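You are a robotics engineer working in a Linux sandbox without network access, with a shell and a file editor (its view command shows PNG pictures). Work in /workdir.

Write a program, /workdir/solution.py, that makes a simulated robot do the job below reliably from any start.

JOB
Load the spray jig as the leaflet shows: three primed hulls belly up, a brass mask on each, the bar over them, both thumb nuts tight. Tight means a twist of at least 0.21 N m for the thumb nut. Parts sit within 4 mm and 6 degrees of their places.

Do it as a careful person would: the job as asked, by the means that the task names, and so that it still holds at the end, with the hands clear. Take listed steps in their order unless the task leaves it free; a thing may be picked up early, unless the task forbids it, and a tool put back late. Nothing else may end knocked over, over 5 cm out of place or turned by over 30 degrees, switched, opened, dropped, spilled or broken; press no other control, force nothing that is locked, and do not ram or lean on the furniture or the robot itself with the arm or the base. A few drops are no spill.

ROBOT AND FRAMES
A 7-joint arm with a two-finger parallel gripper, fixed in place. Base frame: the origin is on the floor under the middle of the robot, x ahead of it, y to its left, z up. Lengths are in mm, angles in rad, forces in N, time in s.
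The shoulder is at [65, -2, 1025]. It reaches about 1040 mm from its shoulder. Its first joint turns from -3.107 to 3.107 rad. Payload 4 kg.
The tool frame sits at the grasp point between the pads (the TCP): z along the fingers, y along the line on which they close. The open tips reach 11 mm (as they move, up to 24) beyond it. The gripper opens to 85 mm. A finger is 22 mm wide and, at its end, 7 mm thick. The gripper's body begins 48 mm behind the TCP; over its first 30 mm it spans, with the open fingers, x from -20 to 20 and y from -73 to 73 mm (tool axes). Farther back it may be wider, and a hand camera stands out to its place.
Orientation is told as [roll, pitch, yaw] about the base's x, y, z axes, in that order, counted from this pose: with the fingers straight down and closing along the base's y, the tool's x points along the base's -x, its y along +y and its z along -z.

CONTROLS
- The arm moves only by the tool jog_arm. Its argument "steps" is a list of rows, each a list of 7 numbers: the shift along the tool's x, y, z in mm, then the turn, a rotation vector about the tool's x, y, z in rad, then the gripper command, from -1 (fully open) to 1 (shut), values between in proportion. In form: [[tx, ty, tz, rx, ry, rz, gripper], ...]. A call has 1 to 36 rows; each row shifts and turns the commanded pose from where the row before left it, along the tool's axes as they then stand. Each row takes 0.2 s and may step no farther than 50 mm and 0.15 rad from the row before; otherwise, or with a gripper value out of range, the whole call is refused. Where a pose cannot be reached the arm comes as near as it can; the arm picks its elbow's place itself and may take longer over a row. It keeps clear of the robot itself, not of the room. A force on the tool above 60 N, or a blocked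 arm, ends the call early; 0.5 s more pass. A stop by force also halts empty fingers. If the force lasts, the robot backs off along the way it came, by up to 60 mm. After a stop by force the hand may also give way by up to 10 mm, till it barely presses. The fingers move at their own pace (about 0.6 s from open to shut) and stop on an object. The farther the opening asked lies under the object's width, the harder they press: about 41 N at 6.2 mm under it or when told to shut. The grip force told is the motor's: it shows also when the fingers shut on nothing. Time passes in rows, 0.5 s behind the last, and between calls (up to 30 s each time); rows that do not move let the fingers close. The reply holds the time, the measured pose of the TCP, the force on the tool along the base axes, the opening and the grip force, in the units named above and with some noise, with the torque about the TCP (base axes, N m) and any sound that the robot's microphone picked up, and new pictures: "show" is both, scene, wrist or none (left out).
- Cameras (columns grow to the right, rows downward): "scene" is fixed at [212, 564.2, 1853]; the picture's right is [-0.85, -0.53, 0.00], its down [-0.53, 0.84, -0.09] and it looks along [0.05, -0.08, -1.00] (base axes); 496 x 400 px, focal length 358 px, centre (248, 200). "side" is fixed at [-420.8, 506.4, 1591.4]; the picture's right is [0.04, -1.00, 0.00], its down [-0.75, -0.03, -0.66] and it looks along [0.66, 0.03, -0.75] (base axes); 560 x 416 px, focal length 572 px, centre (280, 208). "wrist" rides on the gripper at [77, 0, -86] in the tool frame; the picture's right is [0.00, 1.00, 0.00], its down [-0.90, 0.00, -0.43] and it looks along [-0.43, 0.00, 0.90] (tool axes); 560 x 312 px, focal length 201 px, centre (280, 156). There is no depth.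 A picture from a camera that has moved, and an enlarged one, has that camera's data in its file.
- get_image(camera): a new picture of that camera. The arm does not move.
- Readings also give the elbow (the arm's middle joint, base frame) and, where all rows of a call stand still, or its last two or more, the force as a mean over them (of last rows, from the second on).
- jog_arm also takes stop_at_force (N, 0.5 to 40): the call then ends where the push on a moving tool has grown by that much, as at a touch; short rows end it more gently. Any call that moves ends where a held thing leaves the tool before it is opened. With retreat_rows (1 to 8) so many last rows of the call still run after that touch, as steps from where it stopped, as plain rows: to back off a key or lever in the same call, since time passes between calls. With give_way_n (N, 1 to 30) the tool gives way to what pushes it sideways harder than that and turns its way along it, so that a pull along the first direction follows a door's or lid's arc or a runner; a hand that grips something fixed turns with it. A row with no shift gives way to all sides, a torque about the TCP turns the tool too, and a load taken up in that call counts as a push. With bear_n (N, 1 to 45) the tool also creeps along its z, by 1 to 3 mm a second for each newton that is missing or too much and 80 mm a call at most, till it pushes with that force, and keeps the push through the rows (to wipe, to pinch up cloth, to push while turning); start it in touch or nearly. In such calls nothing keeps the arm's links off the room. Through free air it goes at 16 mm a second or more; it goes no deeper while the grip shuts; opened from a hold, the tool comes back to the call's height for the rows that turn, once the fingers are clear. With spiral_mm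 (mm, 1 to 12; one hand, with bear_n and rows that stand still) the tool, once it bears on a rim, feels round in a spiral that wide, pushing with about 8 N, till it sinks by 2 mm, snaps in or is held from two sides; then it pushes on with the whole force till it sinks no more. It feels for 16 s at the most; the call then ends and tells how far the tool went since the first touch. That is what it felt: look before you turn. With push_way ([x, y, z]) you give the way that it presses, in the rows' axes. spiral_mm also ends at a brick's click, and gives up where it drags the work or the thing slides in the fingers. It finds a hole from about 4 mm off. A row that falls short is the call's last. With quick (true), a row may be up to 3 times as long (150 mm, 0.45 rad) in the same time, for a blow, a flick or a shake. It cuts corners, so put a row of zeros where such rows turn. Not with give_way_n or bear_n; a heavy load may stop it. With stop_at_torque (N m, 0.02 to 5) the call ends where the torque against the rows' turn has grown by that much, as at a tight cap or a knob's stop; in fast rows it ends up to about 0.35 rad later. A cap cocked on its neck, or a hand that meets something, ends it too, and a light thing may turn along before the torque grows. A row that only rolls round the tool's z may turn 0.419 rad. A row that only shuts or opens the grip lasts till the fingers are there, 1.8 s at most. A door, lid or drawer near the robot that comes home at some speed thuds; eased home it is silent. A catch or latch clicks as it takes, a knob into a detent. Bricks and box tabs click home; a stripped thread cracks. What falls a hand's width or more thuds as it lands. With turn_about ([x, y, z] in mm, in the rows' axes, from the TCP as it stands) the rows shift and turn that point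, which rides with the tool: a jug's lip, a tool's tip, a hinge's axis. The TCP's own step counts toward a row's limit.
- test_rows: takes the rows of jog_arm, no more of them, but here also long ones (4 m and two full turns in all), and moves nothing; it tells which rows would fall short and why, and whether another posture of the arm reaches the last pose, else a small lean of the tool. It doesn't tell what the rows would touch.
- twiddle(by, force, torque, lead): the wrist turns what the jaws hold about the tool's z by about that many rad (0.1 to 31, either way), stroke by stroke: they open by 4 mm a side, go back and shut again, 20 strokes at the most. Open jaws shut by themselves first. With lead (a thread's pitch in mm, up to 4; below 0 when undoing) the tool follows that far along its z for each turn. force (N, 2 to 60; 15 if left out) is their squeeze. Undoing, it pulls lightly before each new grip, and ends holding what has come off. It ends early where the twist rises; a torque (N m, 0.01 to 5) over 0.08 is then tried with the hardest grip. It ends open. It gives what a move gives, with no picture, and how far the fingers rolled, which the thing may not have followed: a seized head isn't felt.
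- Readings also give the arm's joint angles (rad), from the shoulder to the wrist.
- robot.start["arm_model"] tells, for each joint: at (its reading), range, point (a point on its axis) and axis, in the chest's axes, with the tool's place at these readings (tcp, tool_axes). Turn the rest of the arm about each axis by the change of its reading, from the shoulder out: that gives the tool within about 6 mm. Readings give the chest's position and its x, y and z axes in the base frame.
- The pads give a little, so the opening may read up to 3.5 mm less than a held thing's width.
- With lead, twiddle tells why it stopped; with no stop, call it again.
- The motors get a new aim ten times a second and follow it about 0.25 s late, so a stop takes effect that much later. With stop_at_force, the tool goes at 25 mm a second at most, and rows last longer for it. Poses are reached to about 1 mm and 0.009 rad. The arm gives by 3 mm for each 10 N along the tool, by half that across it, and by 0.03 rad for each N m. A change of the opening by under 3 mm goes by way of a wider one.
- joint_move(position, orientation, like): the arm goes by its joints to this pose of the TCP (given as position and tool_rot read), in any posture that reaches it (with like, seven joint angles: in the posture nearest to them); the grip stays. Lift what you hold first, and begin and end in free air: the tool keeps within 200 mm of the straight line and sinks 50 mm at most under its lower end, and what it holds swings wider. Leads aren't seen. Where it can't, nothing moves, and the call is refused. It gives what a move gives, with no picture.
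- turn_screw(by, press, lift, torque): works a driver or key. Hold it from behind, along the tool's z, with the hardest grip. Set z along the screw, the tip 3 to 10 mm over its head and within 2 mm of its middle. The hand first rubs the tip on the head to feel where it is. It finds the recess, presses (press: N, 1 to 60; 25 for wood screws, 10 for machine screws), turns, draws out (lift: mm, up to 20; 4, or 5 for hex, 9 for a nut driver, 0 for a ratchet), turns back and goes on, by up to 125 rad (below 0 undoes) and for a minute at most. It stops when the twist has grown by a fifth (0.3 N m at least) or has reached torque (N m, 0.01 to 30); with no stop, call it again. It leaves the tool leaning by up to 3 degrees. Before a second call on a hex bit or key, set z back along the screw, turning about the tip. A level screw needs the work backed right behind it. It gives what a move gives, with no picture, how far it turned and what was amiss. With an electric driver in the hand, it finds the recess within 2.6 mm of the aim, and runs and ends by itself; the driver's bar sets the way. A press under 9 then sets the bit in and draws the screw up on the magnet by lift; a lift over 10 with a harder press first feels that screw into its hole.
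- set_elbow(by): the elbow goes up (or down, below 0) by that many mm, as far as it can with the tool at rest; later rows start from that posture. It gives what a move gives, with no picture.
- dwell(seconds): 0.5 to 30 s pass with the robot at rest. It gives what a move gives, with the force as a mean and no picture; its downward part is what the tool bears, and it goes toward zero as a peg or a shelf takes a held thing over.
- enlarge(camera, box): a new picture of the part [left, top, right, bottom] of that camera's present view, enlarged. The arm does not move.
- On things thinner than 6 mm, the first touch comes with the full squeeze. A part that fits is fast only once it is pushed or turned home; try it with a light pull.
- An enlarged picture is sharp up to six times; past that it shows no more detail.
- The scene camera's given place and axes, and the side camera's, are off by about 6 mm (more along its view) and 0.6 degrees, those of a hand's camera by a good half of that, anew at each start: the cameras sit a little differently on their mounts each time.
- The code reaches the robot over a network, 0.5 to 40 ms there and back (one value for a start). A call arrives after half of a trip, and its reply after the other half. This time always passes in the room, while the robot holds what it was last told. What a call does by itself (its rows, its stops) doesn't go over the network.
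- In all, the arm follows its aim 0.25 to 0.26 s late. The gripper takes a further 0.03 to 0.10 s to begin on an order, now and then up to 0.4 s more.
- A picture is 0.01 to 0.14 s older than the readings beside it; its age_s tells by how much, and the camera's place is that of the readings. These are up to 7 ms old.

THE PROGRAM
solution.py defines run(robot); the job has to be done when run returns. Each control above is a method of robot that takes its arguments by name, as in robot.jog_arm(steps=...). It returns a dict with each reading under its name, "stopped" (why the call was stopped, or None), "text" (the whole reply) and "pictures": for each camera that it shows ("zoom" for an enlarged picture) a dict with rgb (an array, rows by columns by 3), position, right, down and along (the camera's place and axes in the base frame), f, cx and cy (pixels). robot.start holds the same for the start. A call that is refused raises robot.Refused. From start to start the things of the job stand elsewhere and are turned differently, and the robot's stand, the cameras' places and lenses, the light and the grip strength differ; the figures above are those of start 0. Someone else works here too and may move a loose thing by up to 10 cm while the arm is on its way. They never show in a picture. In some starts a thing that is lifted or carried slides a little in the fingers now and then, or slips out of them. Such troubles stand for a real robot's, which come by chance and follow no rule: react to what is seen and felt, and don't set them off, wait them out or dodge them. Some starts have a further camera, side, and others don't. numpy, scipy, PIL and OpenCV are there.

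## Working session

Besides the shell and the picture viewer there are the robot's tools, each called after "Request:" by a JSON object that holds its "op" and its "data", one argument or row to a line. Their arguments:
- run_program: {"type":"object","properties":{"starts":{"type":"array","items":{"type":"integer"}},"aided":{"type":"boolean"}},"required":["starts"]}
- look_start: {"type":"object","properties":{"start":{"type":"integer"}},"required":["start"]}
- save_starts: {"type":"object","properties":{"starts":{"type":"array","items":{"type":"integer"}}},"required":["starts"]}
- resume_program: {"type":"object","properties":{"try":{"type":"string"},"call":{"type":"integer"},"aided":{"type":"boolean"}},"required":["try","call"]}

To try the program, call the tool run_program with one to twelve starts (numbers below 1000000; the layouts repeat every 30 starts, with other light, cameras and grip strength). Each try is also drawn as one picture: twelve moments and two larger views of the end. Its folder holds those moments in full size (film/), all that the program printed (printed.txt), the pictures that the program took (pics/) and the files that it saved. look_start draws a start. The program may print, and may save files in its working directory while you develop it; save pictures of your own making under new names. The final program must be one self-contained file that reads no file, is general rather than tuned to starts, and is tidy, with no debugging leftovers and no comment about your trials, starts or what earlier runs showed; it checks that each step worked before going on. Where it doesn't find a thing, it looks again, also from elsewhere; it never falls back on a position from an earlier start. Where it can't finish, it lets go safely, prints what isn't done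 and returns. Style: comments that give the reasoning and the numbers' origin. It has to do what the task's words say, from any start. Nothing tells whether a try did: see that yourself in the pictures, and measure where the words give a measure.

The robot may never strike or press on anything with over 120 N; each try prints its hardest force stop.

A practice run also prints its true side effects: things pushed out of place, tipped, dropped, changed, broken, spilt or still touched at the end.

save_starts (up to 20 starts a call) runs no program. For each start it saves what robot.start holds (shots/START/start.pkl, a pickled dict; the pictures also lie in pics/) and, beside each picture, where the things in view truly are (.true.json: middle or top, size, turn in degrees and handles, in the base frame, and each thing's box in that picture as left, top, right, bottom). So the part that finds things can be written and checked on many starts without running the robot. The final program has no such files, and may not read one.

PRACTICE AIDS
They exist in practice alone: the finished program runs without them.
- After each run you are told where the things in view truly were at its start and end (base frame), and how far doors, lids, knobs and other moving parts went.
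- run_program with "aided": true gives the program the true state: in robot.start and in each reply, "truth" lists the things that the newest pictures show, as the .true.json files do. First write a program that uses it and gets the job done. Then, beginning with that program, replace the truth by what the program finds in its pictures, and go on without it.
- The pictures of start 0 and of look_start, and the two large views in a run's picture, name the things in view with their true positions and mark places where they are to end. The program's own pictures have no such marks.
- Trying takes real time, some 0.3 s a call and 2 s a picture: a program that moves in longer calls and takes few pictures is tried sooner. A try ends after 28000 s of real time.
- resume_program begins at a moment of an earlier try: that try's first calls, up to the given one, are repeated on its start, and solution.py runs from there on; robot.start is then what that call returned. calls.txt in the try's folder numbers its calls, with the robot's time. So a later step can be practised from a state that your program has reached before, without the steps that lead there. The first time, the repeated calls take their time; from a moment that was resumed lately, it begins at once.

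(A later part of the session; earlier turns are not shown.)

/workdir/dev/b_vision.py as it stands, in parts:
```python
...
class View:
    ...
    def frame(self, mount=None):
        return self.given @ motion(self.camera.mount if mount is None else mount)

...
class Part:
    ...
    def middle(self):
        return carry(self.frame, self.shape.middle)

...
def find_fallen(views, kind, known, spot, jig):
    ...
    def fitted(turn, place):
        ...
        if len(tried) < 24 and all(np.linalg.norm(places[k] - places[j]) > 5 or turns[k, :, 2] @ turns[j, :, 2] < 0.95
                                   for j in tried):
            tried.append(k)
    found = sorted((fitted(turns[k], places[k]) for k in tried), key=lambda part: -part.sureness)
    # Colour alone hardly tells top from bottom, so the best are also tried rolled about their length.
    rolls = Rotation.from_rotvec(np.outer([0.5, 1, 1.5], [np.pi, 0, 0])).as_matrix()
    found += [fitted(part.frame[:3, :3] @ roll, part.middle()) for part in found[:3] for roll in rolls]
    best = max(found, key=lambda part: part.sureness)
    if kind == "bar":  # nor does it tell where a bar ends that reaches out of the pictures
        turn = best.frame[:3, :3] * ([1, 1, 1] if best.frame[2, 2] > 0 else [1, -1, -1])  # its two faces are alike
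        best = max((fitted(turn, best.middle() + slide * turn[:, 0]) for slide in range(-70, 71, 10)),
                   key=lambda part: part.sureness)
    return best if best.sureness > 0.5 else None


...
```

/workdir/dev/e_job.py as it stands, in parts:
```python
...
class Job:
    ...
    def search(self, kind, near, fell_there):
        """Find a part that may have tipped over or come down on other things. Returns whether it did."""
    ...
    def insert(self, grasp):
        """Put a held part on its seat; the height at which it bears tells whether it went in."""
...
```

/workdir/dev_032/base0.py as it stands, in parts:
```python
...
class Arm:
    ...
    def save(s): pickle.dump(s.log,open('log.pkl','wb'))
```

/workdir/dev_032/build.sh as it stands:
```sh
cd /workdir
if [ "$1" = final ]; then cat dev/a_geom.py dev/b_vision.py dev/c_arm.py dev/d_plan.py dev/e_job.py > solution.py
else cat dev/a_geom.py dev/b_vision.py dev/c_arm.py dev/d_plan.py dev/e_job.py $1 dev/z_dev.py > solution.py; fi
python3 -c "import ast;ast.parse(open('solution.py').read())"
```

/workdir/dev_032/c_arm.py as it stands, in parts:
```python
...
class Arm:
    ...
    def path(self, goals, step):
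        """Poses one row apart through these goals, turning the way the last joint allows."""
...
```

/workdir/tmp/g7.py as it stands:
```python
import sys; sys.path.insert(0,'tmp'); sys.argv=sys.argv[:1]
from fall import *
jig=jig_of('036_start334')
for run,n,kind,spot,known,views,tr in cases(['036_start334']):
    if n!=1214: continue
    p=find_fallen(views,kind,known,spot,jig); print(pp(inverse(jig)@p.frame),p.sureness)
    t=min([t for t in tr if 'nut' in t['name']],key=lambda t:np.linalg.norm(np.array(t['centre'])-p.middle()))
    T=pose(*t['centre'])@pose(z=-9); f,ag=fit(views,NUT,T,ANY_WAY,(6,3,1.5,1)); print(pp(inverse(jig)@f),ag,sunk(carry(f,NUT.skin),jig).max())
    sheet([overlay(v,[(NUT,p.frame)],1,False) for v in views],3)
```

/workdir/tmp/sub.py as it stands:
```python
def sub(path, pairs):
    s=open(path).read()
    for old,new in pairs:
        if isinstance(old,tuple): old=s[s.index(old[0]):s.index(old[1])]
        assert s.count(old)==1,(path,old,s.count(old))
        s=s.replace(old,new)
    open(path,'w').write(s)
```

```bash
cd /workdir && cat tmp/sub.py && python3 - <<'E'
import sys; sys.path.insert(0,'tmp')
from sub import sub
sub('dev/b_vision.py',[('''    if kind == "bar":  # nor does it tell where a bar ends that reaches out of the pictures
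''','''    if kind == "nut":  # flipped about its knob, its middle moves by the collar's height
        flipped = fitted(best.frame[:3, :3] * [1, -1, -1], best.middle() + 7.5 * best.frame[:3, 2])
        best = max(best, flipped, key=lambda part: part.sureness)
    if kind == "bar":  # it may reach out of the pictures, which leaves its ends in doubt
''')])
E
sh dev/build.sh && time python3 tmp/g7.py; cat tmp/fall.py
```

```text
def sub(path, pairs):
    s=open(path).read()
    for old,new in pairs:
        if isinstance(old,tuple): old=s[s.index(old[0]):s.index(old[1])]
        assert s.count(old)==1,(path,old,s.count(old))
        s=s.replace(old,new)
    open(path,'w').write(s)
(-0.8,115.8,50.7 yaw 179.8 tilt 3.7) 0.9137254901960784
(-0.8,115.9,50.7 yaw -44.5 tilt 3.8) 0.9137254901960784 0.0
import sys; sys.path.insert(0,'tmp')
from ff import *
import re
def jig_of(run):
    m=re.search(r'jig \(([-\d.]+),([-\d.]+),([-\d.]+) yaw ([-\d.]+)',open(f'runs/{run}/dbg.txt').read()); x,y,z,a=map(float,m.groups()); return pose(x,y,z,np.radians(a))
for run in sys.argv[1:]:
  jig=jig_of(run); log=open(f'runs/{run}/dbg.txt').read(); ok=0
  for run,n,kind,spot,known,views,tr in cases([run]):
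    ts=[t for t in tr or [] if t['name'].endswith(kind)]
    if not ts or kind=='bar': continue
    l=carry(inverse(jig),spot)
    if abs(l[0])>110 or abs(l[1])>170: continue
    p=find_fallen(views,kind,known,spot,jig)
    old=re.search(rf'\[{n}\] search.*?(None|tilt [\d.]+\).*)',log).group(1).replace('np.float64','')
    if p is None: print(run,n,kind,'NONE | old',old,flush=True); continue
    t=min(ts,key=lambda t:np.linalg.norm(np.array(t['centre'])-p.middle()))
    e=np.linalg.norm(np.array(t['centre'])-p.middle()); tl=np.degrees(tilt(p.frame))
    if e>3 or abs(tl-t['tilt'])>8: print(run,n,kind,f"s{p.sureness:.2f} e{e:.1f} t{tl:.0f}/{t['tilt']} | old",old,flush=True)
    else: ok+=1
  print(run,'ok',ok,flush=True)
real	0m17.407s
user	0m16.356s
sys	0m1.650s
```

```bash
cd /workdir && python3 dev/final.py && grep -n "dbg\|LOG" solution.py | head
```

```text
unused []
undefined []
unused attrs []
1682 lines; long: []
```

Request:
{"op": "run_program", "data": {
  "starts": [100,91,92,93,94,95,96,97,98,99,101,102]
}}

```text
start 100: the program ran to its end; ended at 923 s after 345 calls; force stops 0; side effects: none; picture: runs/037_start100/film.png
truly, at the start (base frame, mm): primed hull middle [71.0, 638.0, 749.0], turned 82.0 degrees; brass belly mask middle [501.0, 162.0, 761.0], turned -55.0 degrees; primed hull middle [146.0, 507.0, 749.0], turned -30.0 degrees; brass belly mask middle [631.0, 147.0, 761.0], turned -120.0 degrees; primed hull middle [256.0, 762.0, 749.0], turned 62.0 degrees; brass belly mask middle [524.0, 237.0, 761.0], turned 145.0 degrees; clamp bar middle [273.0, 304.0, 745.0], turned -48.0 degrees; thumb nut middle [341.0, 525.0, 749.0], turned -93.0 degrees; thumb nut middle [418.0, 216.0, 749.0], turned -135.0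 degrees; spray jig leaflet middle [516.0, 541.0, 873.0], turned -45.0 degrees
truly, at the end (base frame, mm): primed hull middle [400.0, 349.0, 761.0], turned 45.0 degrees; brass belly mask middle [353.0, 396.0, 774.0], turned 45.0 degrees; primed hull middle [354.0, 396.0, 761.0], turned 45.0 degrees; brass belly mask middle [400.0, 349.0, 774.0], turned 45.0 degrees; primed hull middle [307.0, 444.0, 761.0], turned 45.0 degrees; brass belly mask middle [307.0, 443.0, 774.0], turned -135.0 degrees; clamp bar middle [353.0, 396.0, 778.0], turned -45.0 degrees; thumb nut middle [272.0, 478.0, 792.0], turned 8.0 degrees; thumb nut middle [436.0, 314.0, 792.0], turned -44.0 degrees; spray jig leaflet middle [516.0, 541.0, 873.0], turned -45.0 degrees
The jig is loaded and both nuts are tight.

start 91: the program ran to its end; ended at 931 s after 345 calls; force stops 0; side effects: none; picture: runs/037_start91/film.png
truly, at the start (base frame, mm): primed hull middle [797.0, 468.0, 749.0], turned -98.0 degrees; brass belly mask middle [543.0, -114.0, 761.0], turned 64.0 degrees; primed hull middle [547.0, 512.0, 749.0], turned 71.0 degrees; brass belly mask middle [638.0, -137.0, 761.0], turned -92.0 degrees; primed hull middle [617.0, 384.0, 749.0], turned -70.0 degrees; brass belly mask middle [752.0, -152.0, 761.0], turned -161.0 degrees; clamp bar middle [508.0, 126.0, 745.0], turned -91.0 degrees; thumb nut middle [535.0, 294.0, 749.0], turned -172.0 degrees; thumb nut middle [711.0, 67.0, 749.0], turned -21.0 degrees
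truly, at the end (base frame, mm): primed hull middle [630.0, 197.0, 761.0], turned 0.0 degrees; brass belly mask middle [630.0, 197.0, 774.0], turned -180.0 degrees; primed hull middle [630.0, 130.0, 761.0], turned 0.0 degrees; brass belly mask middle [630.0, 130.0, 774.0], turned 0.0 degrees; primed hull middle [630.0, 64.0, 761.0], turned 0.0 degrees; brass belly mask middle [630.0, 64.0, 774.0], turned 180.0 degrees; clamp bar middle [631.0, 131.0, 778.0], turned -90.0 degrees; thumb nut middle [630.0, 14.0, 792.0], turned -110.0 degrees; thumb nut middle [630.0, 246.0, 792.0], turned 95.0 degrees; spray jig leaflet middle [842.0, 146.0, 873.0], turned -90.0 degrees
The jig is loaded and both nuts are tight.

start 92: the program ran to its end; ended at 917 s after 324 calls; force stops 0; side effects: none; picture: runs/037_start92/film.png
truly, at the start (base frame, mm): primed hull middle [276.0, 339.0, 749.0], turned 107.0 degrees; brass belly mask middle [666.0, -24.0, 761.0], turned -39.0 degrees; primed hull middle [343.0, 431.0, 749.0], turned 46.0 degrees; brass belly mask middle [771.0, 12.0, 761.0], turned 154.0 degrees; primed hull middle [480.0, 574.0, 749.0], turned -151.0 degrees; brass belly mask middle [898.0, 158.0, 761.0], turned 35.0 degrees; clamp bar middle [444.0, 153.0, 745.0], turned 128.0 degrees; thumb nut middle [403.0, 379.0, 749.0], turned 11.0 degrees; thumb nut middle [684.0, -130.0, 749.0], turned 98.0 degrees; side slide middle [174.0, 469.0, 750.0], turned -40.0 degrees; side slide middle [270.0, 564.0, 750.0], turned -49.0 degrees; spray jig leaflet middle [717.0, 335.0, 873.0], turned -45.0 degrees
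truly, at the end (base frame, mm): primed hull middle [566.0, 185.0, 761.0], turned 45.0 degrees; brass belly mask middle [519.0, 231.0, 774.0], turned -135.0 degrees; primed hull middle [612.0, 137.0, 761.0], turned 46.0 degrees; brass belly mask middle [566.0, 184.0, 774.0], turned 45.0 degrees; primed hull middle [520.0, 231.0, 761.0], turned 45.0 degrees; brass belly mask middle [612.0, 137.0, 774.0], turned -134.0 degrees; clamp bar middle [566.0, 184.0, 778.0], turned 135.0 degrees; thumb nut middle [484.0, 266.0, 792.0], turned 78.0 degrees; thumb nut middle [648.0, 102.0, 792.0], turned -158.0 degrees; spray jig leaflet middle [717.0, 335.0, 873.0], turned -45.0 degrees
The jig is loaded and both nuts are tight.

start 93: the program ran to its end; ended at 935 s after 351 calls; force stops 0; side effects: none; picture: runs/037_start93/film.png
truly, at the start (base frame, mm): primed hull middle [156.0, 557.0, 749.0], turned -40.0 degrees; brass belly mask middle [692.0, 227.0, 761.0], turned -139.0 degrees; primed hull middle [253.0, 707.0, 749.0], turned -38.0 degrees; brass belly mask middle [596.0, 319.0, 761.0], turned -44.0 degrees; primed hull middle [340.0, 786.0, 749.0], turned -99.0 degrees; brass belly mask middle [633.0, 373.0, 761.0], turned -46.0 degrees; clamp bar middle [353.0, 356.0, 745.0], turned -33.0 degrees; thumb nut middle [233.0, 481.0, 749.0], turned -138.0 degrees; thumb nut middle [590.0, 253.0, 749.0], turned -114.0 degrees; spray jig leaflet middle [575.0, 618.0, 873.0], turned -45.0 degrees
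truly, at the end (base frame, mm): primed hull middle [472.0, 420.0, 761.0], turned 45.0 degrees; brass belly mask middle [471.0, 420.0, 774.0], turned -135.0 degrees; primed hull middle [424.0, 467.0, 761.0], turned 45.0 degrees; brass belly mask middle [378.0, 514.0, 774.0], turned 45.0 degrees; primed hull middle [378.0, 515.0, 761.0], turned 45.0 degrees; brass belly mask middle [424.0, 467.0, 774.0], turned 45.0 degrees; clamp bar middle [425.0, 467.0, 778.0], turned 135.0 degrees; thumb nut middle [342.0, 549.0, 792.0], turned -54.0 degrees; thumb nut middle [506.0, 385.0, 792.0], turned 8.0 degrees; spray jig leaflet middle [575.0, 618.0, 873.0], turned -45.0 degrees
The jig is loaded and both nuts are tight.

start 94: the program ran to its end; ended at 1004 s after 429 calls; force stops 0; side effects: none; picture: runs/037_start94/film.png
truly, at the start (base frame, mm): primed hull middle [1.0, 637.0, 749.0], turned 134.0 degrees; brass belly mask middle [429.0, 188.0, 761.0], turned -23.0 degrees; primed hull middle [178.0, 629.0, 749.0], turned 119.0 degrees; brass belly mask middle [588.0, 269.0, 761.0], turned -40.0 degrees; primed hull middle [185.0, 811.0, 749.0], turned -24.0 degrees; brass belly mask middle [643.0, 354.0, 761.0], turned -13.0 degrees; clamp bar middle [203.0, 400.0, 745.0], turned -55.0 degrees; thumb nut middle [104.0, 569.0, 749.0], turned 96.0 degrees; thumb nut middle [510.0, 227.0, 749.0], turned 63.0 degrees; side slide middle [-73.0, 716.0, 750.0], turned -40.0 degrees; hull core insert middle [-110.0, 803.0, 756.0], turned 129.0 degrees
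truly, at the end (base frame, mm): primed hull middle [318.0, 431.0, 761.0], turned 45.0 degrees; brass belly mask middle [271.0, 478.0, 774.0], turned 45.0 degrees; primed hull middle [365.0, 385.0, 761.0], turned 45.0 degrees; brass belly mask middle [318.0, 431.0, 774.0], turned 45.0 degrees; primed hull middle [272.0, 478.0, 761.0], turned 45.0 degrees; brass belly mask middle [365.0, 385.0, 774.0], turned 45.0 degrees; clamp bar middle [319.0, 431.0, 778.0], turned -45.0 degrees; thumb nut middle [236.0, 513.0, 792.0], turned 161.0 degrees; thumb nut middle [400.0, 349.0, 792.0], turned -175.0 degrees; spray jig leaflet middle [454.0, 585.0, 873.0], turned -48.0 degrees
The jig is loaded and both nuts are tight.

start 95: the program ran to its end; ended at 1056 s after 415 calls; force stops 0; side effects: none; picture: runs/037_start95/film.png
truly, at the start (base frame, mm): primed hull middle [357.0, 795.0, 749.0], turned 41.0 degrees; brass belly mask middle [783.0, 339.0, 761.0], turned -48.0 degrees; primed hull middle [142.0, 557.0, 749.0], turned 33.0 degrees; brass belly mask middle [578.0, 95.0, 761.0], turned 18.0 degrees; primed hull middle [294.0, 577.0, 749.0], turned -140.0 degrees; brass belly mask middle [581.0, 266.0, 761.0], turned -137.0 degrees; clamp bar middle [328.0, 320.0, 745.0], turned -50.0 degrees; thumb nut middle [271.0, 463.0, 749.0], turned -4.0 degrees; thumb nut middle [636.0, 223.0, 749.0], turned 157.0 degrees
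truly, at the end (base frame, mm): primed hull middle [377.0, 442.0, 761.0], turned 45.0 degrees; brass belly mask middle [471.0, 349.0, 774.0], turned -135.0 degrees; primed hull middle [424.0, 396.0, 761.0], turned 45.0 degrees; brass belly mask middle [424.0, 396.0, 774.0], turned 45.0 degrees; primed hull middle [471.0, 349.0, 761.0], turned 45.0 degrees; brass belly mask middle [377.0, 442.0, 774.0], turned 45.0 degrees; clamp bar middle [425.0, 396.0, 778.0], turned -45.0 degrees; thumb nut middle [342.0, 478.0, 792.0], turned 6.0 degrees; thumb nut middle [506.0, 314.0, 792.0], turned -108.0 degrees; spray jig leaflet middle [575.0, 547.0, 873.0], turned -45.0 degrees
The jig is loaded and both nuts are tight.

start 96: the program ran to its end; ended at 913 s after 355 calls; force stops 0; side effects: none; picture: runs/037_start96/film.png
truly, at the start (base frame, mm): primed hull middle [344.0, 795.0, 749.0], turned -100.0 degrees; brass belly mask middle [580.0, 150.0, 761.0], turned 85.0 degrees; primed hull middle [217.0, 588.0, 749.0], turned 28.0 degrees; brass belly mask middle [677.0, 252.0, 761.0], turned 120.0 degrees; primed hull middle [275.0, 687.0, 749.0], turned -49.0 degrees; brass belly mask middle [773.0, 313.0, 761.0], turned 173.0 degrees; clamp bar middle [386.0, 332.0, 745.0], turned -43.0 degrees; thumb nut middle [289.0, 474.0, 749.0], turned -25.0 degrees; thumb nut middle [578.0, 287.0, 749.0], turned 174.0 degrees; side slide middle [68.0, 716.0, 750.0], turned -40.0 degrees
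truly, at the end (base frame, mm): primed hull middle [413.0, 478.0, 761.0], turned 45.0 degrees; brass belly mask middle [460.0, 432.0, 774.0], turned -135.0 degrees; primed hull middle [507.0, 385.0, 761.0], turned 45.0 degrees; brass belly mask middle [413.0, 478.0, 774.0], turned -135.0 degrees; primed hull middle [460.0, 433.0, 761.0], turned 45.0 degrees; brass belly mask middle [507.0, 385.0, 774.0], turned 45.0 degrees; clamp bar middle [460.0, 431.0, 778.0], turned 135.0 degrees; thumb nut middle [378.0, 513.0, 792.0], turned 52.0 degrees; thumb nut middle [542.0, 349.0, 792.0], turned -135.0 degrees; spray jig leaflet middle [595.0, 558.0, 873.0], turned -41.0 degrees
The jig is loaded and both nuts are tight.

start 97: the program ran to its end; ended at 967 s after 361 calls; force stops 0; side effects: none; picture: runs/037_start97/film.png
truly, at the start (base frame, mm): primed hull middle [139.0, 588.0, 749.0], turned 138.0 degrees; brass belly mask middle [611.0, 283.0, 761.0], turned 69.0 degrees; primed hull middle [173.0, 683.0, 749.0], turned 137.0 degrees; brass belly mask middle [519.0, 360.0, 761.0], turned 53.0 degrees; primed hull middle [320.0, 820.0, 749.0], turned 17.0 degrees; brass belly mask middle [328.0, 450.0, 761.0], turned 131.0 degrees; clamp bar middle [325.0, 377.0, 745.0], turned -44.0 degrees; thumb nut middle [457.0, 549.0, 749.0], turned 38.0 degrees; thumb nut middle [652.0, 378.0, 749.0], turned -137.0 degrees; side slide middle [-2.0, 787.0, 750.0], turned -40.0 degrees
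truly, at the end (base frame, mm): primed hull middle [436.0, 455.0, 761.0], turned 45.0 degrees; brass belly mask middle [436.0, 455.0, 774.0], turned -135.0 degrees; primed hull middle [389.0, 502.0, 761.0], turned 45.0 degrees; brass belly mask middle [389.0, 502.0, 774.0], turned -136.0 degrees; primed hull middle [342.0, 549.0, 761.0], turned 44.0 degrees; brass belly mask middle [342.0, 548.0, 774.0], turned -136.0 degrees; clamp bar middle [389.0, 502.0, 778.0], turned -45.0 degrees; thumb nut middle [307.0, 584.0, 792.0], turned 151.0 degrees; thumb nut middle [471.0, 420.0, 792.0], turned -42.0 degrees; spray jig leaflet middle [540.0, 653.0, 873.0], turned -45.0 degrees
The jig is loaded and both nuts are tight.

start 98: the program ran to its end; ended at 1118 s after 495 calls; force stops 0; side effects: none; picture: runs/037_start98/film.png
truly, at the start (base frame, mm): primed hull middle [46.0, 695.0, 749.0], turned -59.0 degrees; brass belly mask middle [497.0, 244.0, 761.0], turned -43.0 degrees; primed hull middle [200.0, 759.0, 749.0], turned 128.0 degrees; brass belly mask middle [549.0, 321.0, 761.0], turned 120.0 degrees; primed hull middle [154.0, 607.0, 749.0], turned -44.0 degrees; brass belly mask middle [674.0, 394.0, 761.0], turned -155.0 degrees; clamp bar middle [351.0, 392.0, 745.0], turned -44.0 degrees; thumb nut middle [249.0, 583.0, 749.0], turned 44.0 degrees; thumb nut middle [440.0, 569.0, 749.0], turned -75.0 degrees; spray jig leaflet middle [540.0, 653.0, 873.0], turned -45.0 degrees
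truly, at the end (base frame, mm): primed hull middle [389.0, 502.0, 761.0], turned 45.0 degrees; brass belly mask middle [389.0, 502.0, 774.0], turned 45.0 degrees; primed hull middle [343.0, 549.0, 761.0], turned 45.0 degrees; brass belly mask middle [342.0, 549.0, 774.0], turned -135.0 degrees; primed hull middle [436.0, 456.0, 761.0], turned 45.0 degrees; brass belly mask middle [436.0, 455.0, 774.0], turned 45.0 degrees; clamp bar middle [389.0, 503.0, 778.0], turned -45.0 degrees; thumb nut middle [471.0, 420.0, 792.0], turned 63.0 degrees; thumb nut middle [307.0, 584.0, 792.0], turned -110.0 degrees; spray jig leaflet middle [540.0, 653.0, 873.0], turned -45.0 degrees
The jig is loaded and both nuts are tight.

start 99: the program ran to its end; ended at 917 s after 361 calls; force stops 0; side effects: none; picture: runs/037_start99/film.png
truly, at the start (base frame, mm): primed hull middle [149.0, 528.0, 749.0], turned -5.0 degrees; brass belly mask middle [594.0, 147.0, 761.0], turned 171.0 degrees; primed hull middle [213.0, 606.0, 749.0], turned -55.0 degrees; brass belly mask middle [585.0, 279.0, 761.0], turned -113.0 degrees; primed hull middle [278.0, 753.0, 749.0], turned 102.0 degrees; brass belly mask middle [825.0, 294.0, 761.0], turned 144.0 degrees; clamp bar middle [288.0, 330.0, 745.0], turned -46.0 degrees; thumb nut middle [252.0, 495.0, 749.0], turned 142.0 degrees; thumb nut middle [522.0, 202.0, 749.0], turned -160.0 degrees
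truly, at the end (base frame, mm): primed hull middle [471.0, 350.0, 761.0], turned 45.0 degrees; brass belly mask middle [424.0, 396.0, 774.0], turned -135.0 degrees; primed hull middle [424.0, 396.0, 761.0], turned 45.0 degrees; brass belly mask middle [377.0, 443.0, 774.0], turned 45.0 degrees; primed hull middle [378.0, 444.0, 761.0], turned 45.0 degrees; brass belly mask middle [471.0, 349.0, 774.0], turned 45.0 degrees; clamp bar middle [424.0, 395.0, 778.0], turned -45.0 degrees; thumb nut middle [342.0, 478.0, 792.0], turned -143.0 degrees; thumb nut middle [506.0, 314.0, 792.0], turned -50.0 degrees; spray jig leaflet middle [579.0, 542.0, 873.0], turned -46.0 degrees
The jig is loaded and both nuts are tight.

start 101: the program ran to its end; ended at 979 s after 365 calls; force stops 0; side effects: none; picture: runs/037_start101/film.png
truly, at the start (base frame, mm): primed hull middle [149.0, 685.0, 749.0], turned -3.0 degrees; brass belly mask middle [609.0, 376.0, 761.0], turned 69.0 degrees; primed hull middle [242.0, 547.0, 749.0], turned -27.0 degrees; brass belly mask middle [685.0, 286.0, 761.0], turned -57.0 degrees; primed hull middle [243.0, 771.0, 749.0], turned -93.0 degrees; brass belly mask middle [749.0, 363.0, 761.0], turned -120.0 degrees; clamp bar middle [458.0, 357.0, 745.0], turned -39.0 degrees; thumb nut middle [314.0, 619.0, 749.0], turned 147.0 degrees; thumb nut middle [576.0, 504.0, 749.0], turned -91.0 degrees
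truly, at the end (base frame, mm): primed hull middle [459.0, 502.0, 761.0], turned 45.0 degrees; brass belly mask middle [413.0, 549.0, 774.0], turned -135.0 degrees; primed hull middle [507.0, 456.0, 761.0], turned 45.0 degrees; brass belly mask middle [459.0, 502.0, 774.0], turned 45.0 degrees; primed hull middle [413.0, 549.0, 761.0], turned 45.0 degrees; brass belly mask middle [507.0, 456.0, 774.0], turned 45.0 degrees; clamp bar middle [460.0, 502.0, 778.0], turned 135.0 degrees; thumb nut middle [542.0, 420.0, 792.0], turned 156.0 degrees; thumb nut middle [378.0, 584.0, 792.0], turned 29.0 degrees; spray jig leaflet middle [611.0, 653.0, 873.0], turned -45.0 degrees
The jig is loaded and both nuts are tight.

start 102: the program ran to its end; ended at 883 s after 335 calls; force stops 0; side effects: none; picture: runs/037_start102/film.png
truly, at the start (base frame, mm): primed hull middle [444.0, 327.0, 749.0], turned -45.0 degrees; brass belly mask middle [782.0, 22.0, 761.0], turned 49.0 degrees; primed hull middle [501.0, 588.0, 749.0], turned 55.0 degrees; brass belly mask middle [839.0, -66.0, 761.0], turned 132.0 degrees; primed hull middle [508.0, 473.0, 749.0], turned 23.0 degrees; brass belly mask middle [891.0, 45.0, 761.0], turned -139.0 degrees; clamp bar middle [512.0, 126.0, 745.0], turned -40.0 degrees; thumb nut middle [386.0, 479.0, 749.0], turned 117.0 degrees; thumb nut middle [696.0, 23.0, 749.0], turned 125.0 degrees; spray jig leaflet middle [783.0, 293.0, 873.0], turned -48.0 degrees; side slide middle [245.0, 469.0, 750.0], turned -40.0 degrees
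truly, at the end (base frame, mm): primed hull middle [636.0, 184.0, 761.0], turned 45.0 degrees; brass belly mask middle [590.0, 230.0, 774.0], turned 45.0 degrees; primed hull middle [590.0, 230.0, 761.0], turned 45.0 degrees; brass belly mask middle [636.0, 184.0, 774.0], turned 45.0 degrees; primed hull middle [683.0, 137.0, 761.0], turned 45.0 degrees; brass belly mask middle [683.0, 137.0, 774.0], turned 44.0 degrees; clamp bar middle [637.0, 184.0, 778.0], turned -45.0 degrees; thumb nut middle [554.0, 266.0, 792.0], turned -169.0 degrees; thumb nut middle [718.0, 102.0, 792.0], turned -92.0 degrees; spray jig leaflet middle [783.0, 293.0, 873.0], turned -48.0 degrees
The jig is loaded and both nuts are tight.
```

View /workdir/runs/037_start98/film.png

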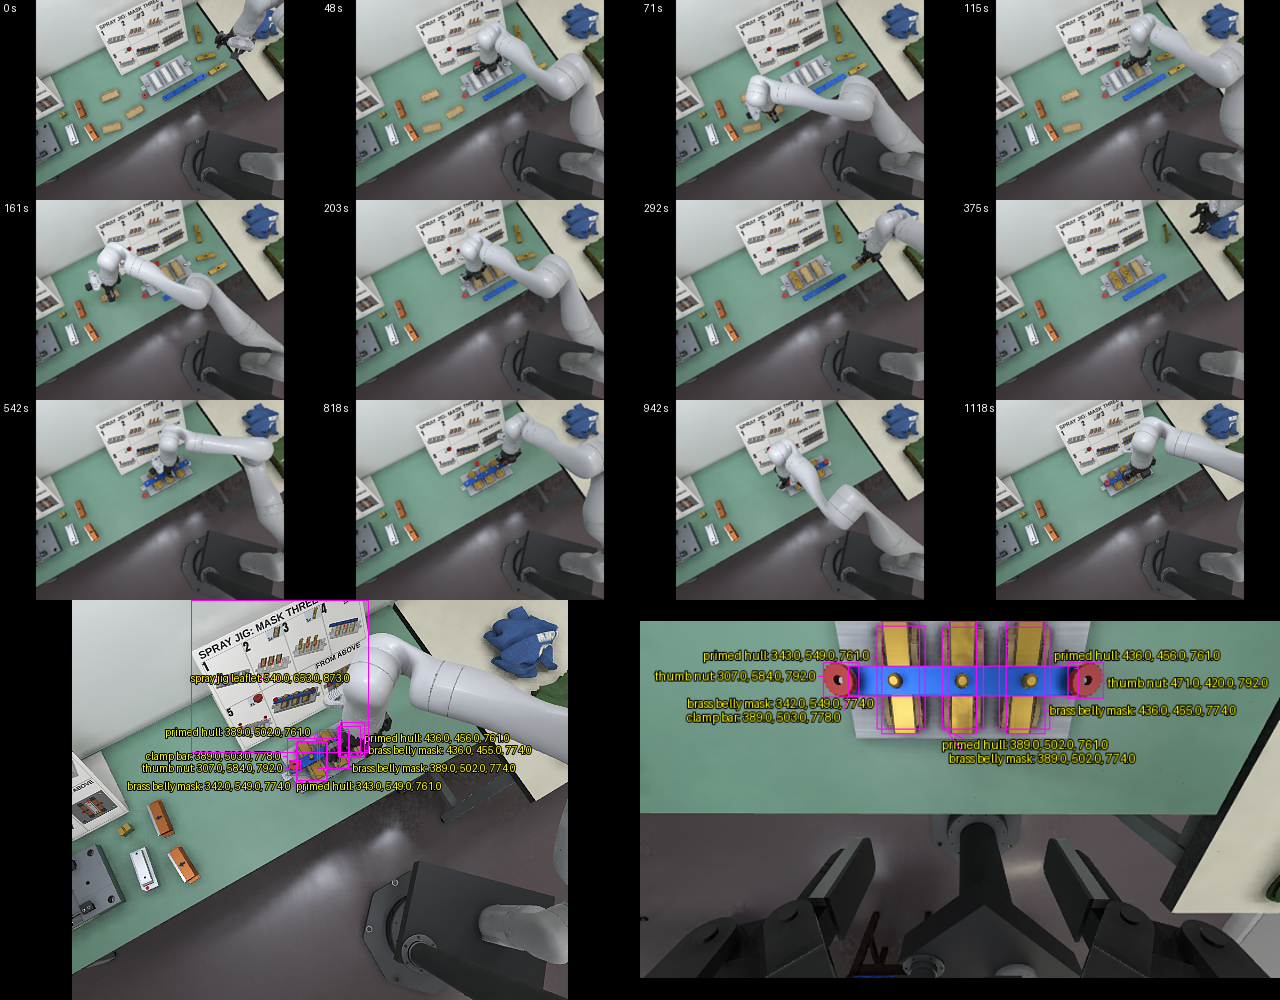

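```bash
cd /workdir; cp solution.py tmp/final_037.py; ls runs/037_start98 runs/037_start98/film | head -40; head -30 runs/037_start98/calls.txt; for s in 91 92 93 94 95 96 97 98 99 100 101 102; do echo $s $(awk '{print $2,$3,$4}' runs/037_start$s/calls.txt | grep -o "twiddle\|enlarge\|get_image\|joint_move\|test_rows" | sort | uniq -c | tr '\n' ' '); done
```

```text
runs/037_start98:
calls.txt
film
film.png
pics
printed.txt
solution.py

runs/037_start98/film:
00_0s.png
01_48s.png
02_71s.png
03_115s.png
04_161s.png
05_203s.png
06_292s.png
07_375s.png
08_542s.png
09_818s.png
10_942s.png
11_1118s.png
1 3.4 s jog_arm
2 8.5 s jog_arm
3 8.5 s get_image
4 17.1 s jog_arm
5 17.1 s enlarge
6 20.9 s jog_arm
7 20.9 s enlarge
8 24.7 s jog_arm
9 24.7 s enlarge
10 28.5 s jog_arm
11 28.5 s enlarge
12 30.8 s jog_arm
13 32.5 s jog_arm
14 36.7 s jog_arm
15 38.8 s jog_arm
16 40.1 s jog_arm
17 47.6 s jog_arm
18 47.8 s test_rows
19 51.2 s jog_arm
20 51.2 s get_image
21 55.0 s jog_arm
22 55.4 s test_rows
23 60.2 s jog_arm
24 60.2 s get_image
25 65.4 s jog_arm
26 65.5 s test_rows
27 69.2 s jog_arm
28 69.2 s enlarge
29 71.5 s jog_arm
30 71.5 s test_rows
91 46 enlarge 6 get_image 30 test_rows 6 twiddle
92 40 enlarge 8 get_image 1 joint_move 26 test_rows 6 twiddle
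93 45 enlarge 5 get_image 28 test_rows 6 twiddle
94 41 enlarge 6 get_image 1 joint_move 25 test_rows 6 twiddle
95 54 enlarge 10 get_image 41 test_rows 6 twiddle
96 45 enlarge 5 get_image 1 joint_move 28 test_rows 6 twiddle
97 45 enlarge 10 get_image 1 joint_move 33 test_rows 6 twiddle
98 51 enlarge 7 get_image 39 test_rows 6 twiddle
99 42 enlarge 8 get_image 28 test_rows 6 twiddle
100 45 enlarge 6 get_image 30 test_rows 6 twiddle
101 48 enlarge 6 get_image 32 test_rows 6 twiddle
102 44 enlarge 5 get_image 27 test_rows 6 twiddle
```

```bash
cd /workdir && ls runs/037_start98/pics | grep png | tr '\n' ' '; echo; python3 - <<'E'
from PIL import Image, ImageDraw
import glob,re
def sheet(run,lo,hi,out,cols=6,w=280):
    fs=sorted(glob.glob(f'runs/{run}/pics/*.png'))
    fs=[f for f in fs if lo<=int(re.search(r'/(\d+)_',f.split('pics')[1]).group(1))<=hi]
    h=int(w*312/560); rows=(len(fs)+cols-1)//cols
    S=Image.new('RGB',(cols*w,rows*h))
    for i,f in enumerate(fs):
        im=Image.open(f).convert('RGB').resize((w,h)); ImageDraw.Draw(im).text((3,3),f.split('/')[-1][:-4],fill=(255,255,0)); S.paste(im,(i%cols*w,i//cols*h))
    S.save(out)
sheet('037_start98',0,9999,'tmp/s98.png',8,220)
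sheet('037_start95',0,9999,'tmp/s95.png',8,220)
E
```

```text
000_scene.png 000_side.png 000_wrist.png 004_wrist.png 007_zoom.png 009_zoom.png 012_zoom.png 014_zoom.png 026_wrist.png 032_wrist.png 037_zoom.png 042_zoom.png 047_zoom.png 053_zoom.png 059_zoom.png 065_zoom.png 076_zoom.png 083_zoom.png 089_zoom.png 095_zoom.png 106_zoom.png 111_zoom.png 124_zoom.png 130_zoom.png 136_zoom.png 145_zoom.png 155_zoom.png 160_zoom.png 166_zoom.png 175_zoom.png 185_zoom.png 190_zoom.png 196_zoom.png 203_zoom.png 212_zoom.png 218_zoom.png 225_wrist.png 230_zoom.png 234_zoom.png 238_zoom.png 247_zoom.png 265_wrist.png 269_zoom.png 273_zoom.png 277_zoom.png 282_zoom.png 287_zoom.png 292_zoom.png 299_zoom.png 308_zoom.png 314_wrist.png 319_wrist.png 330_zoom.png 340_zoom.png 345_zoom.png 350_zoom.png 437_zoom.png 446_zoom.png 452_zoom.png 457_zoom.png 540_zoom.png 
```

View /workdir/tmp/s98.png

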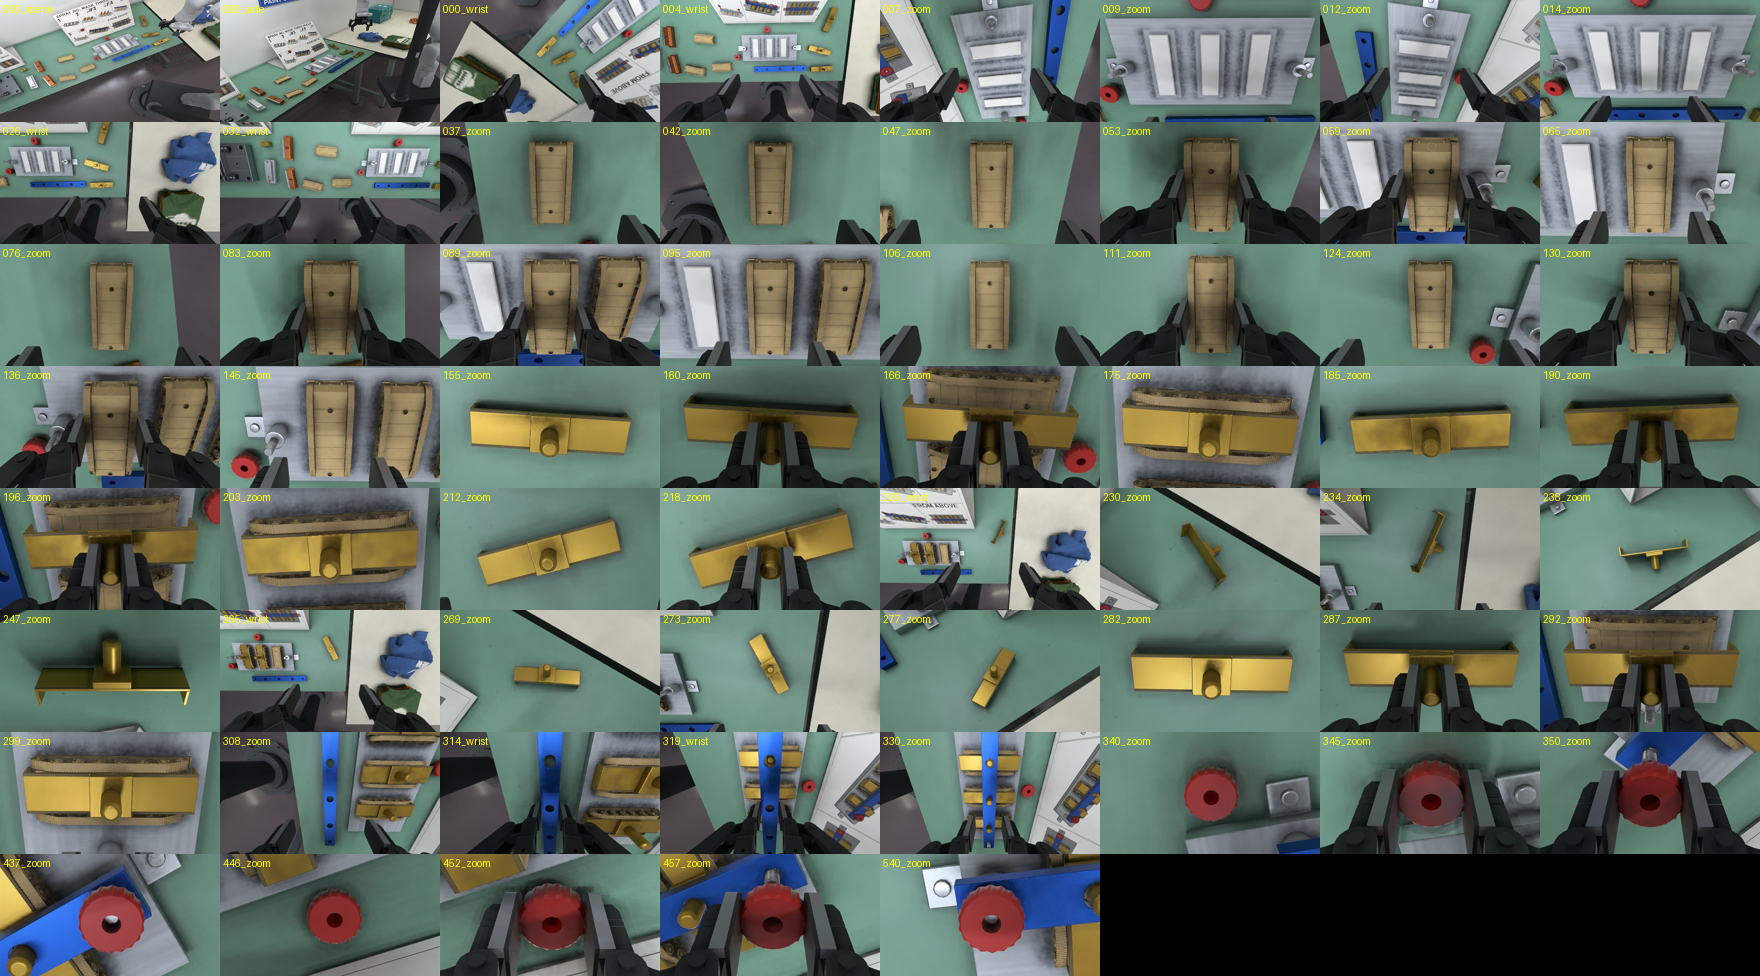

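View /workdir/tmp/s95.png

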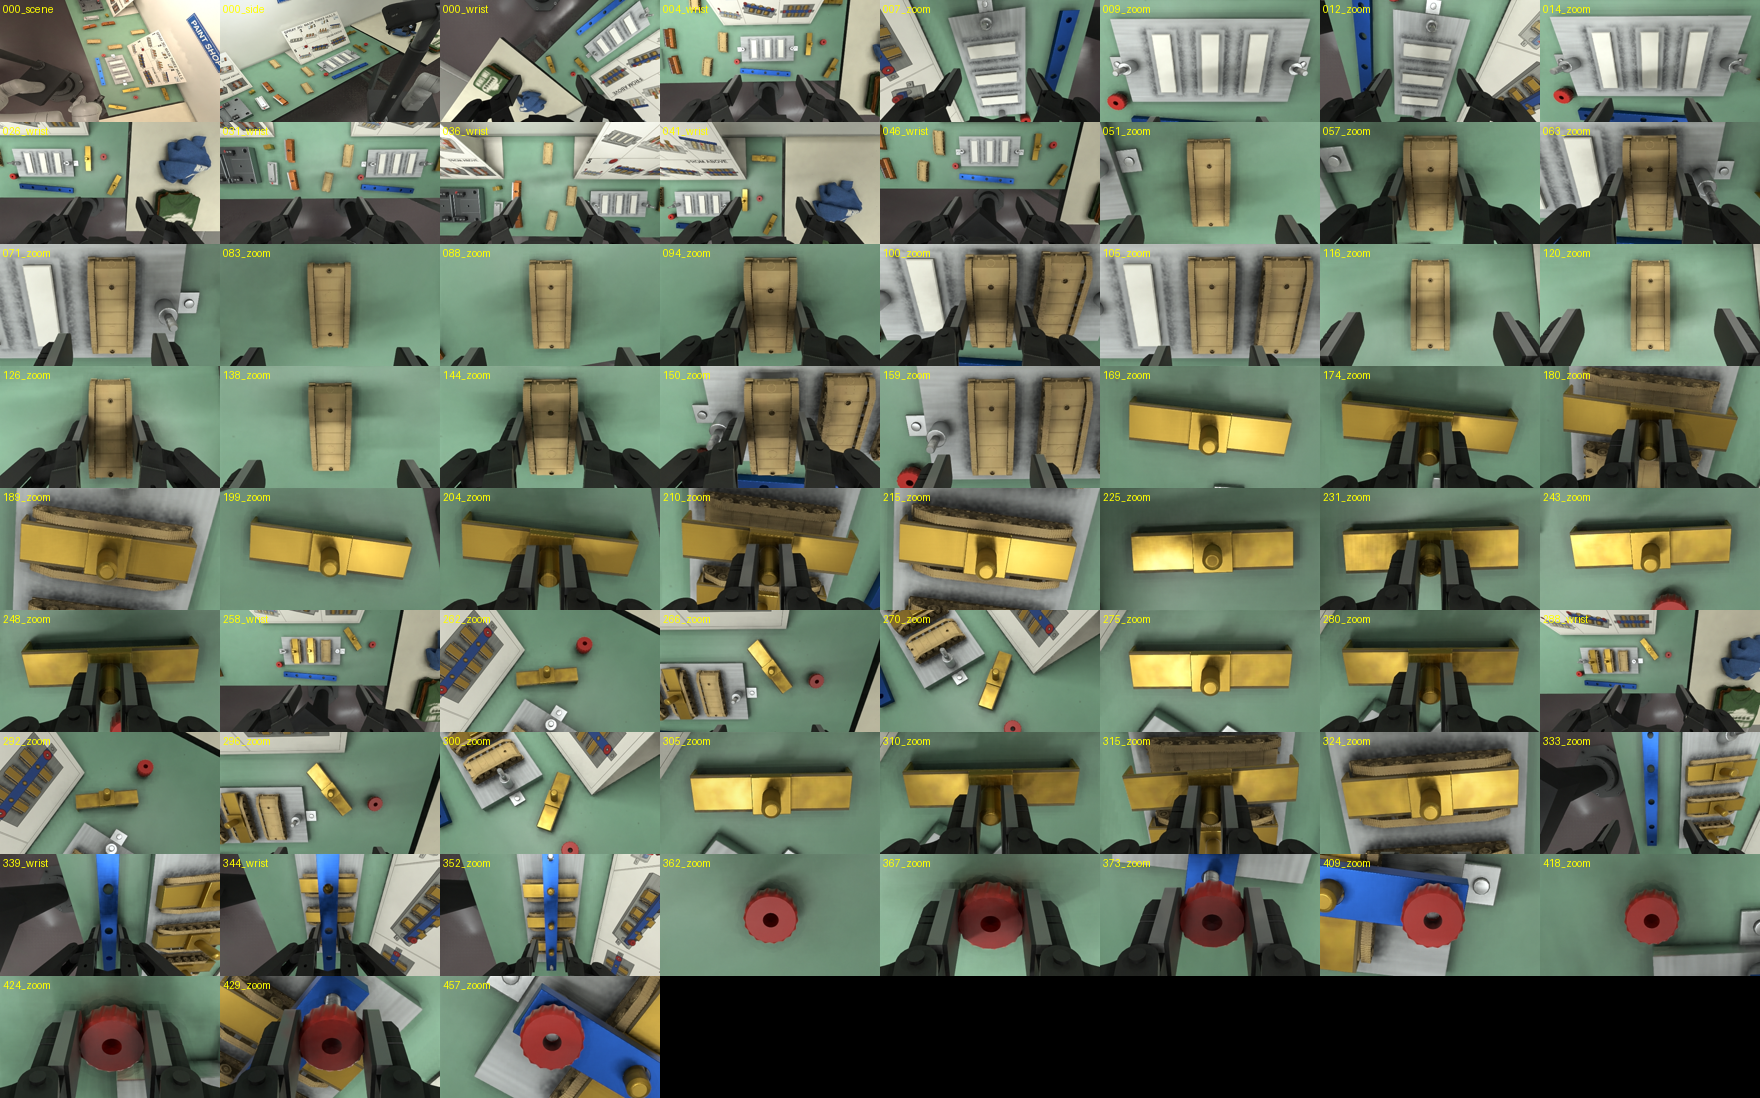

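```bash
cd /workdir && cat > tmp/slips.py <<'E'
import sys,re,glob
for d in sorted(glob.glob(f'runs/{sys.argv[1]}_start*'),key=lambda d:int(d.split('start')[1])):
    rows=[l.split() for l in open(d+'/calls.txt') if l[0].isdigit()]
    s=''.join({'jog_arm':'j','enlarge':'E','get_image':'G','test_rows':'t','twiddle':'W','joint_move':'M'}.get(r[3],'?') for r in rows)
    pat=[(m.start()+1,rows[m.start()][1]) for m in re.finditer(r'G(j?t+j+[EG]){3}',s) if 'E' in m.group(0)[1:] and m.group(0).count('E')>=2]
    runs=[len(m.group(0)) for m in re.finditer(r'Wj+',s) if len(m.group(0))>2]
    print(d,len(rows),'searches',pat,'wide',[i+1 for i,c in enumerate(s) if c=='G'],'tighten',runs)
E
python3 tmp/slips.py 037
```

```text
runs/037_start91 345 searches [(20, '50.1')] wide [3, 20, 24, 94, 221, 226] tighten [20, 15]
runs/037_start92 324 searches [] wide [3, 20, 24, 28, 32, 36, 219, 224] tighten [14, 17]
runs/037_start93 351 searches [(20, '50.0')] wide [3, 20, 24, 229, 234] tighten [16, 31]
runs/037_start94 429 searches [] wide [4, 21, 25, 95, 212, 217] tighten [72, 72]
runs/037_start95 415 searches [(222, '397.7'), (250, '454.6')] wide [3, 20, 24, 28, 32, 36, 222, 250, 298, 303] tighten [26, 18]
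runs/037_start96 355 searches [(21, '51.1')] wide [4, 21, 25, 226, 231] tighten [23, 36]
runs/037_start97 361 searches [] wide [4, 21, 25, 83, 87, 91, 95, 112, 240, 245] tighten [15, 16]
runs/037_start98 495 searches [(20, '51.2'), (191, '340.3'), (227, '418.6')] wide [3, 20, 24, 191, 227, 273, 278] tighten [72, 72]
runs/037_start99 361 searches [(36, '78.9')] wide [3, 20, 24, 28, 32, 36, 222, 227] tighten [33, 29]
runs/037_start100 345 searches [(20, '50.2'), (46, '95.5')] wide [3, 20, 24, 46, 233, 238] tighten [26, 15]
runs/037_start101 365 searches [(20, '50.8')] wide [3, 20, 24, 236, 245, 250] tighten [15, 16]
runs/037_start102 335 searches [(20, '49.4')] wide [3, 20, 24, 228, 233] tighten [14, 22]
```

```bash
cd /workdir && cat > tmp/strip.py <<'E'
from PIL import Image, ImageDraw
import glob,re
def strips(specs,out,w=250,cols=7):
    h=int(w*312/560); S=Image.new('RGB',(cols*w,len(specs)*h))
    for r,(run,k,before) in enumerate(specs):
        fs=[f for f in sorted(glob.glob(f'runs/{run}/pics/*.png')) if '/000_' not in f]
        wide=[i for i,f in enumerate(fs) if 'wrist' in f]
        i0=wide[k]-before
        for i,f in enumerate(fs[i0:i0+cols]):
            im=Image.open(f).convert('RGB').resize((w,h)); ImageDraw.Draw(im).text((3,3),run[4:]+' '+f.split('/')[-1][:-4],fill=(255,255,0)); S.paste(im,(i*w,r*h))
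    S.save(out)
E
python3 -c "
import sys; sys.path.insert(0,'tmp')
from strip import strips
strips([('037_start91',3,3),('037_start94',3,3),('037_start100',3,3),('037_start101',3,3),('037_start97',3,2),('037_start97',7,2)],'tmp/a.png')"
```

```text
(no output)
```

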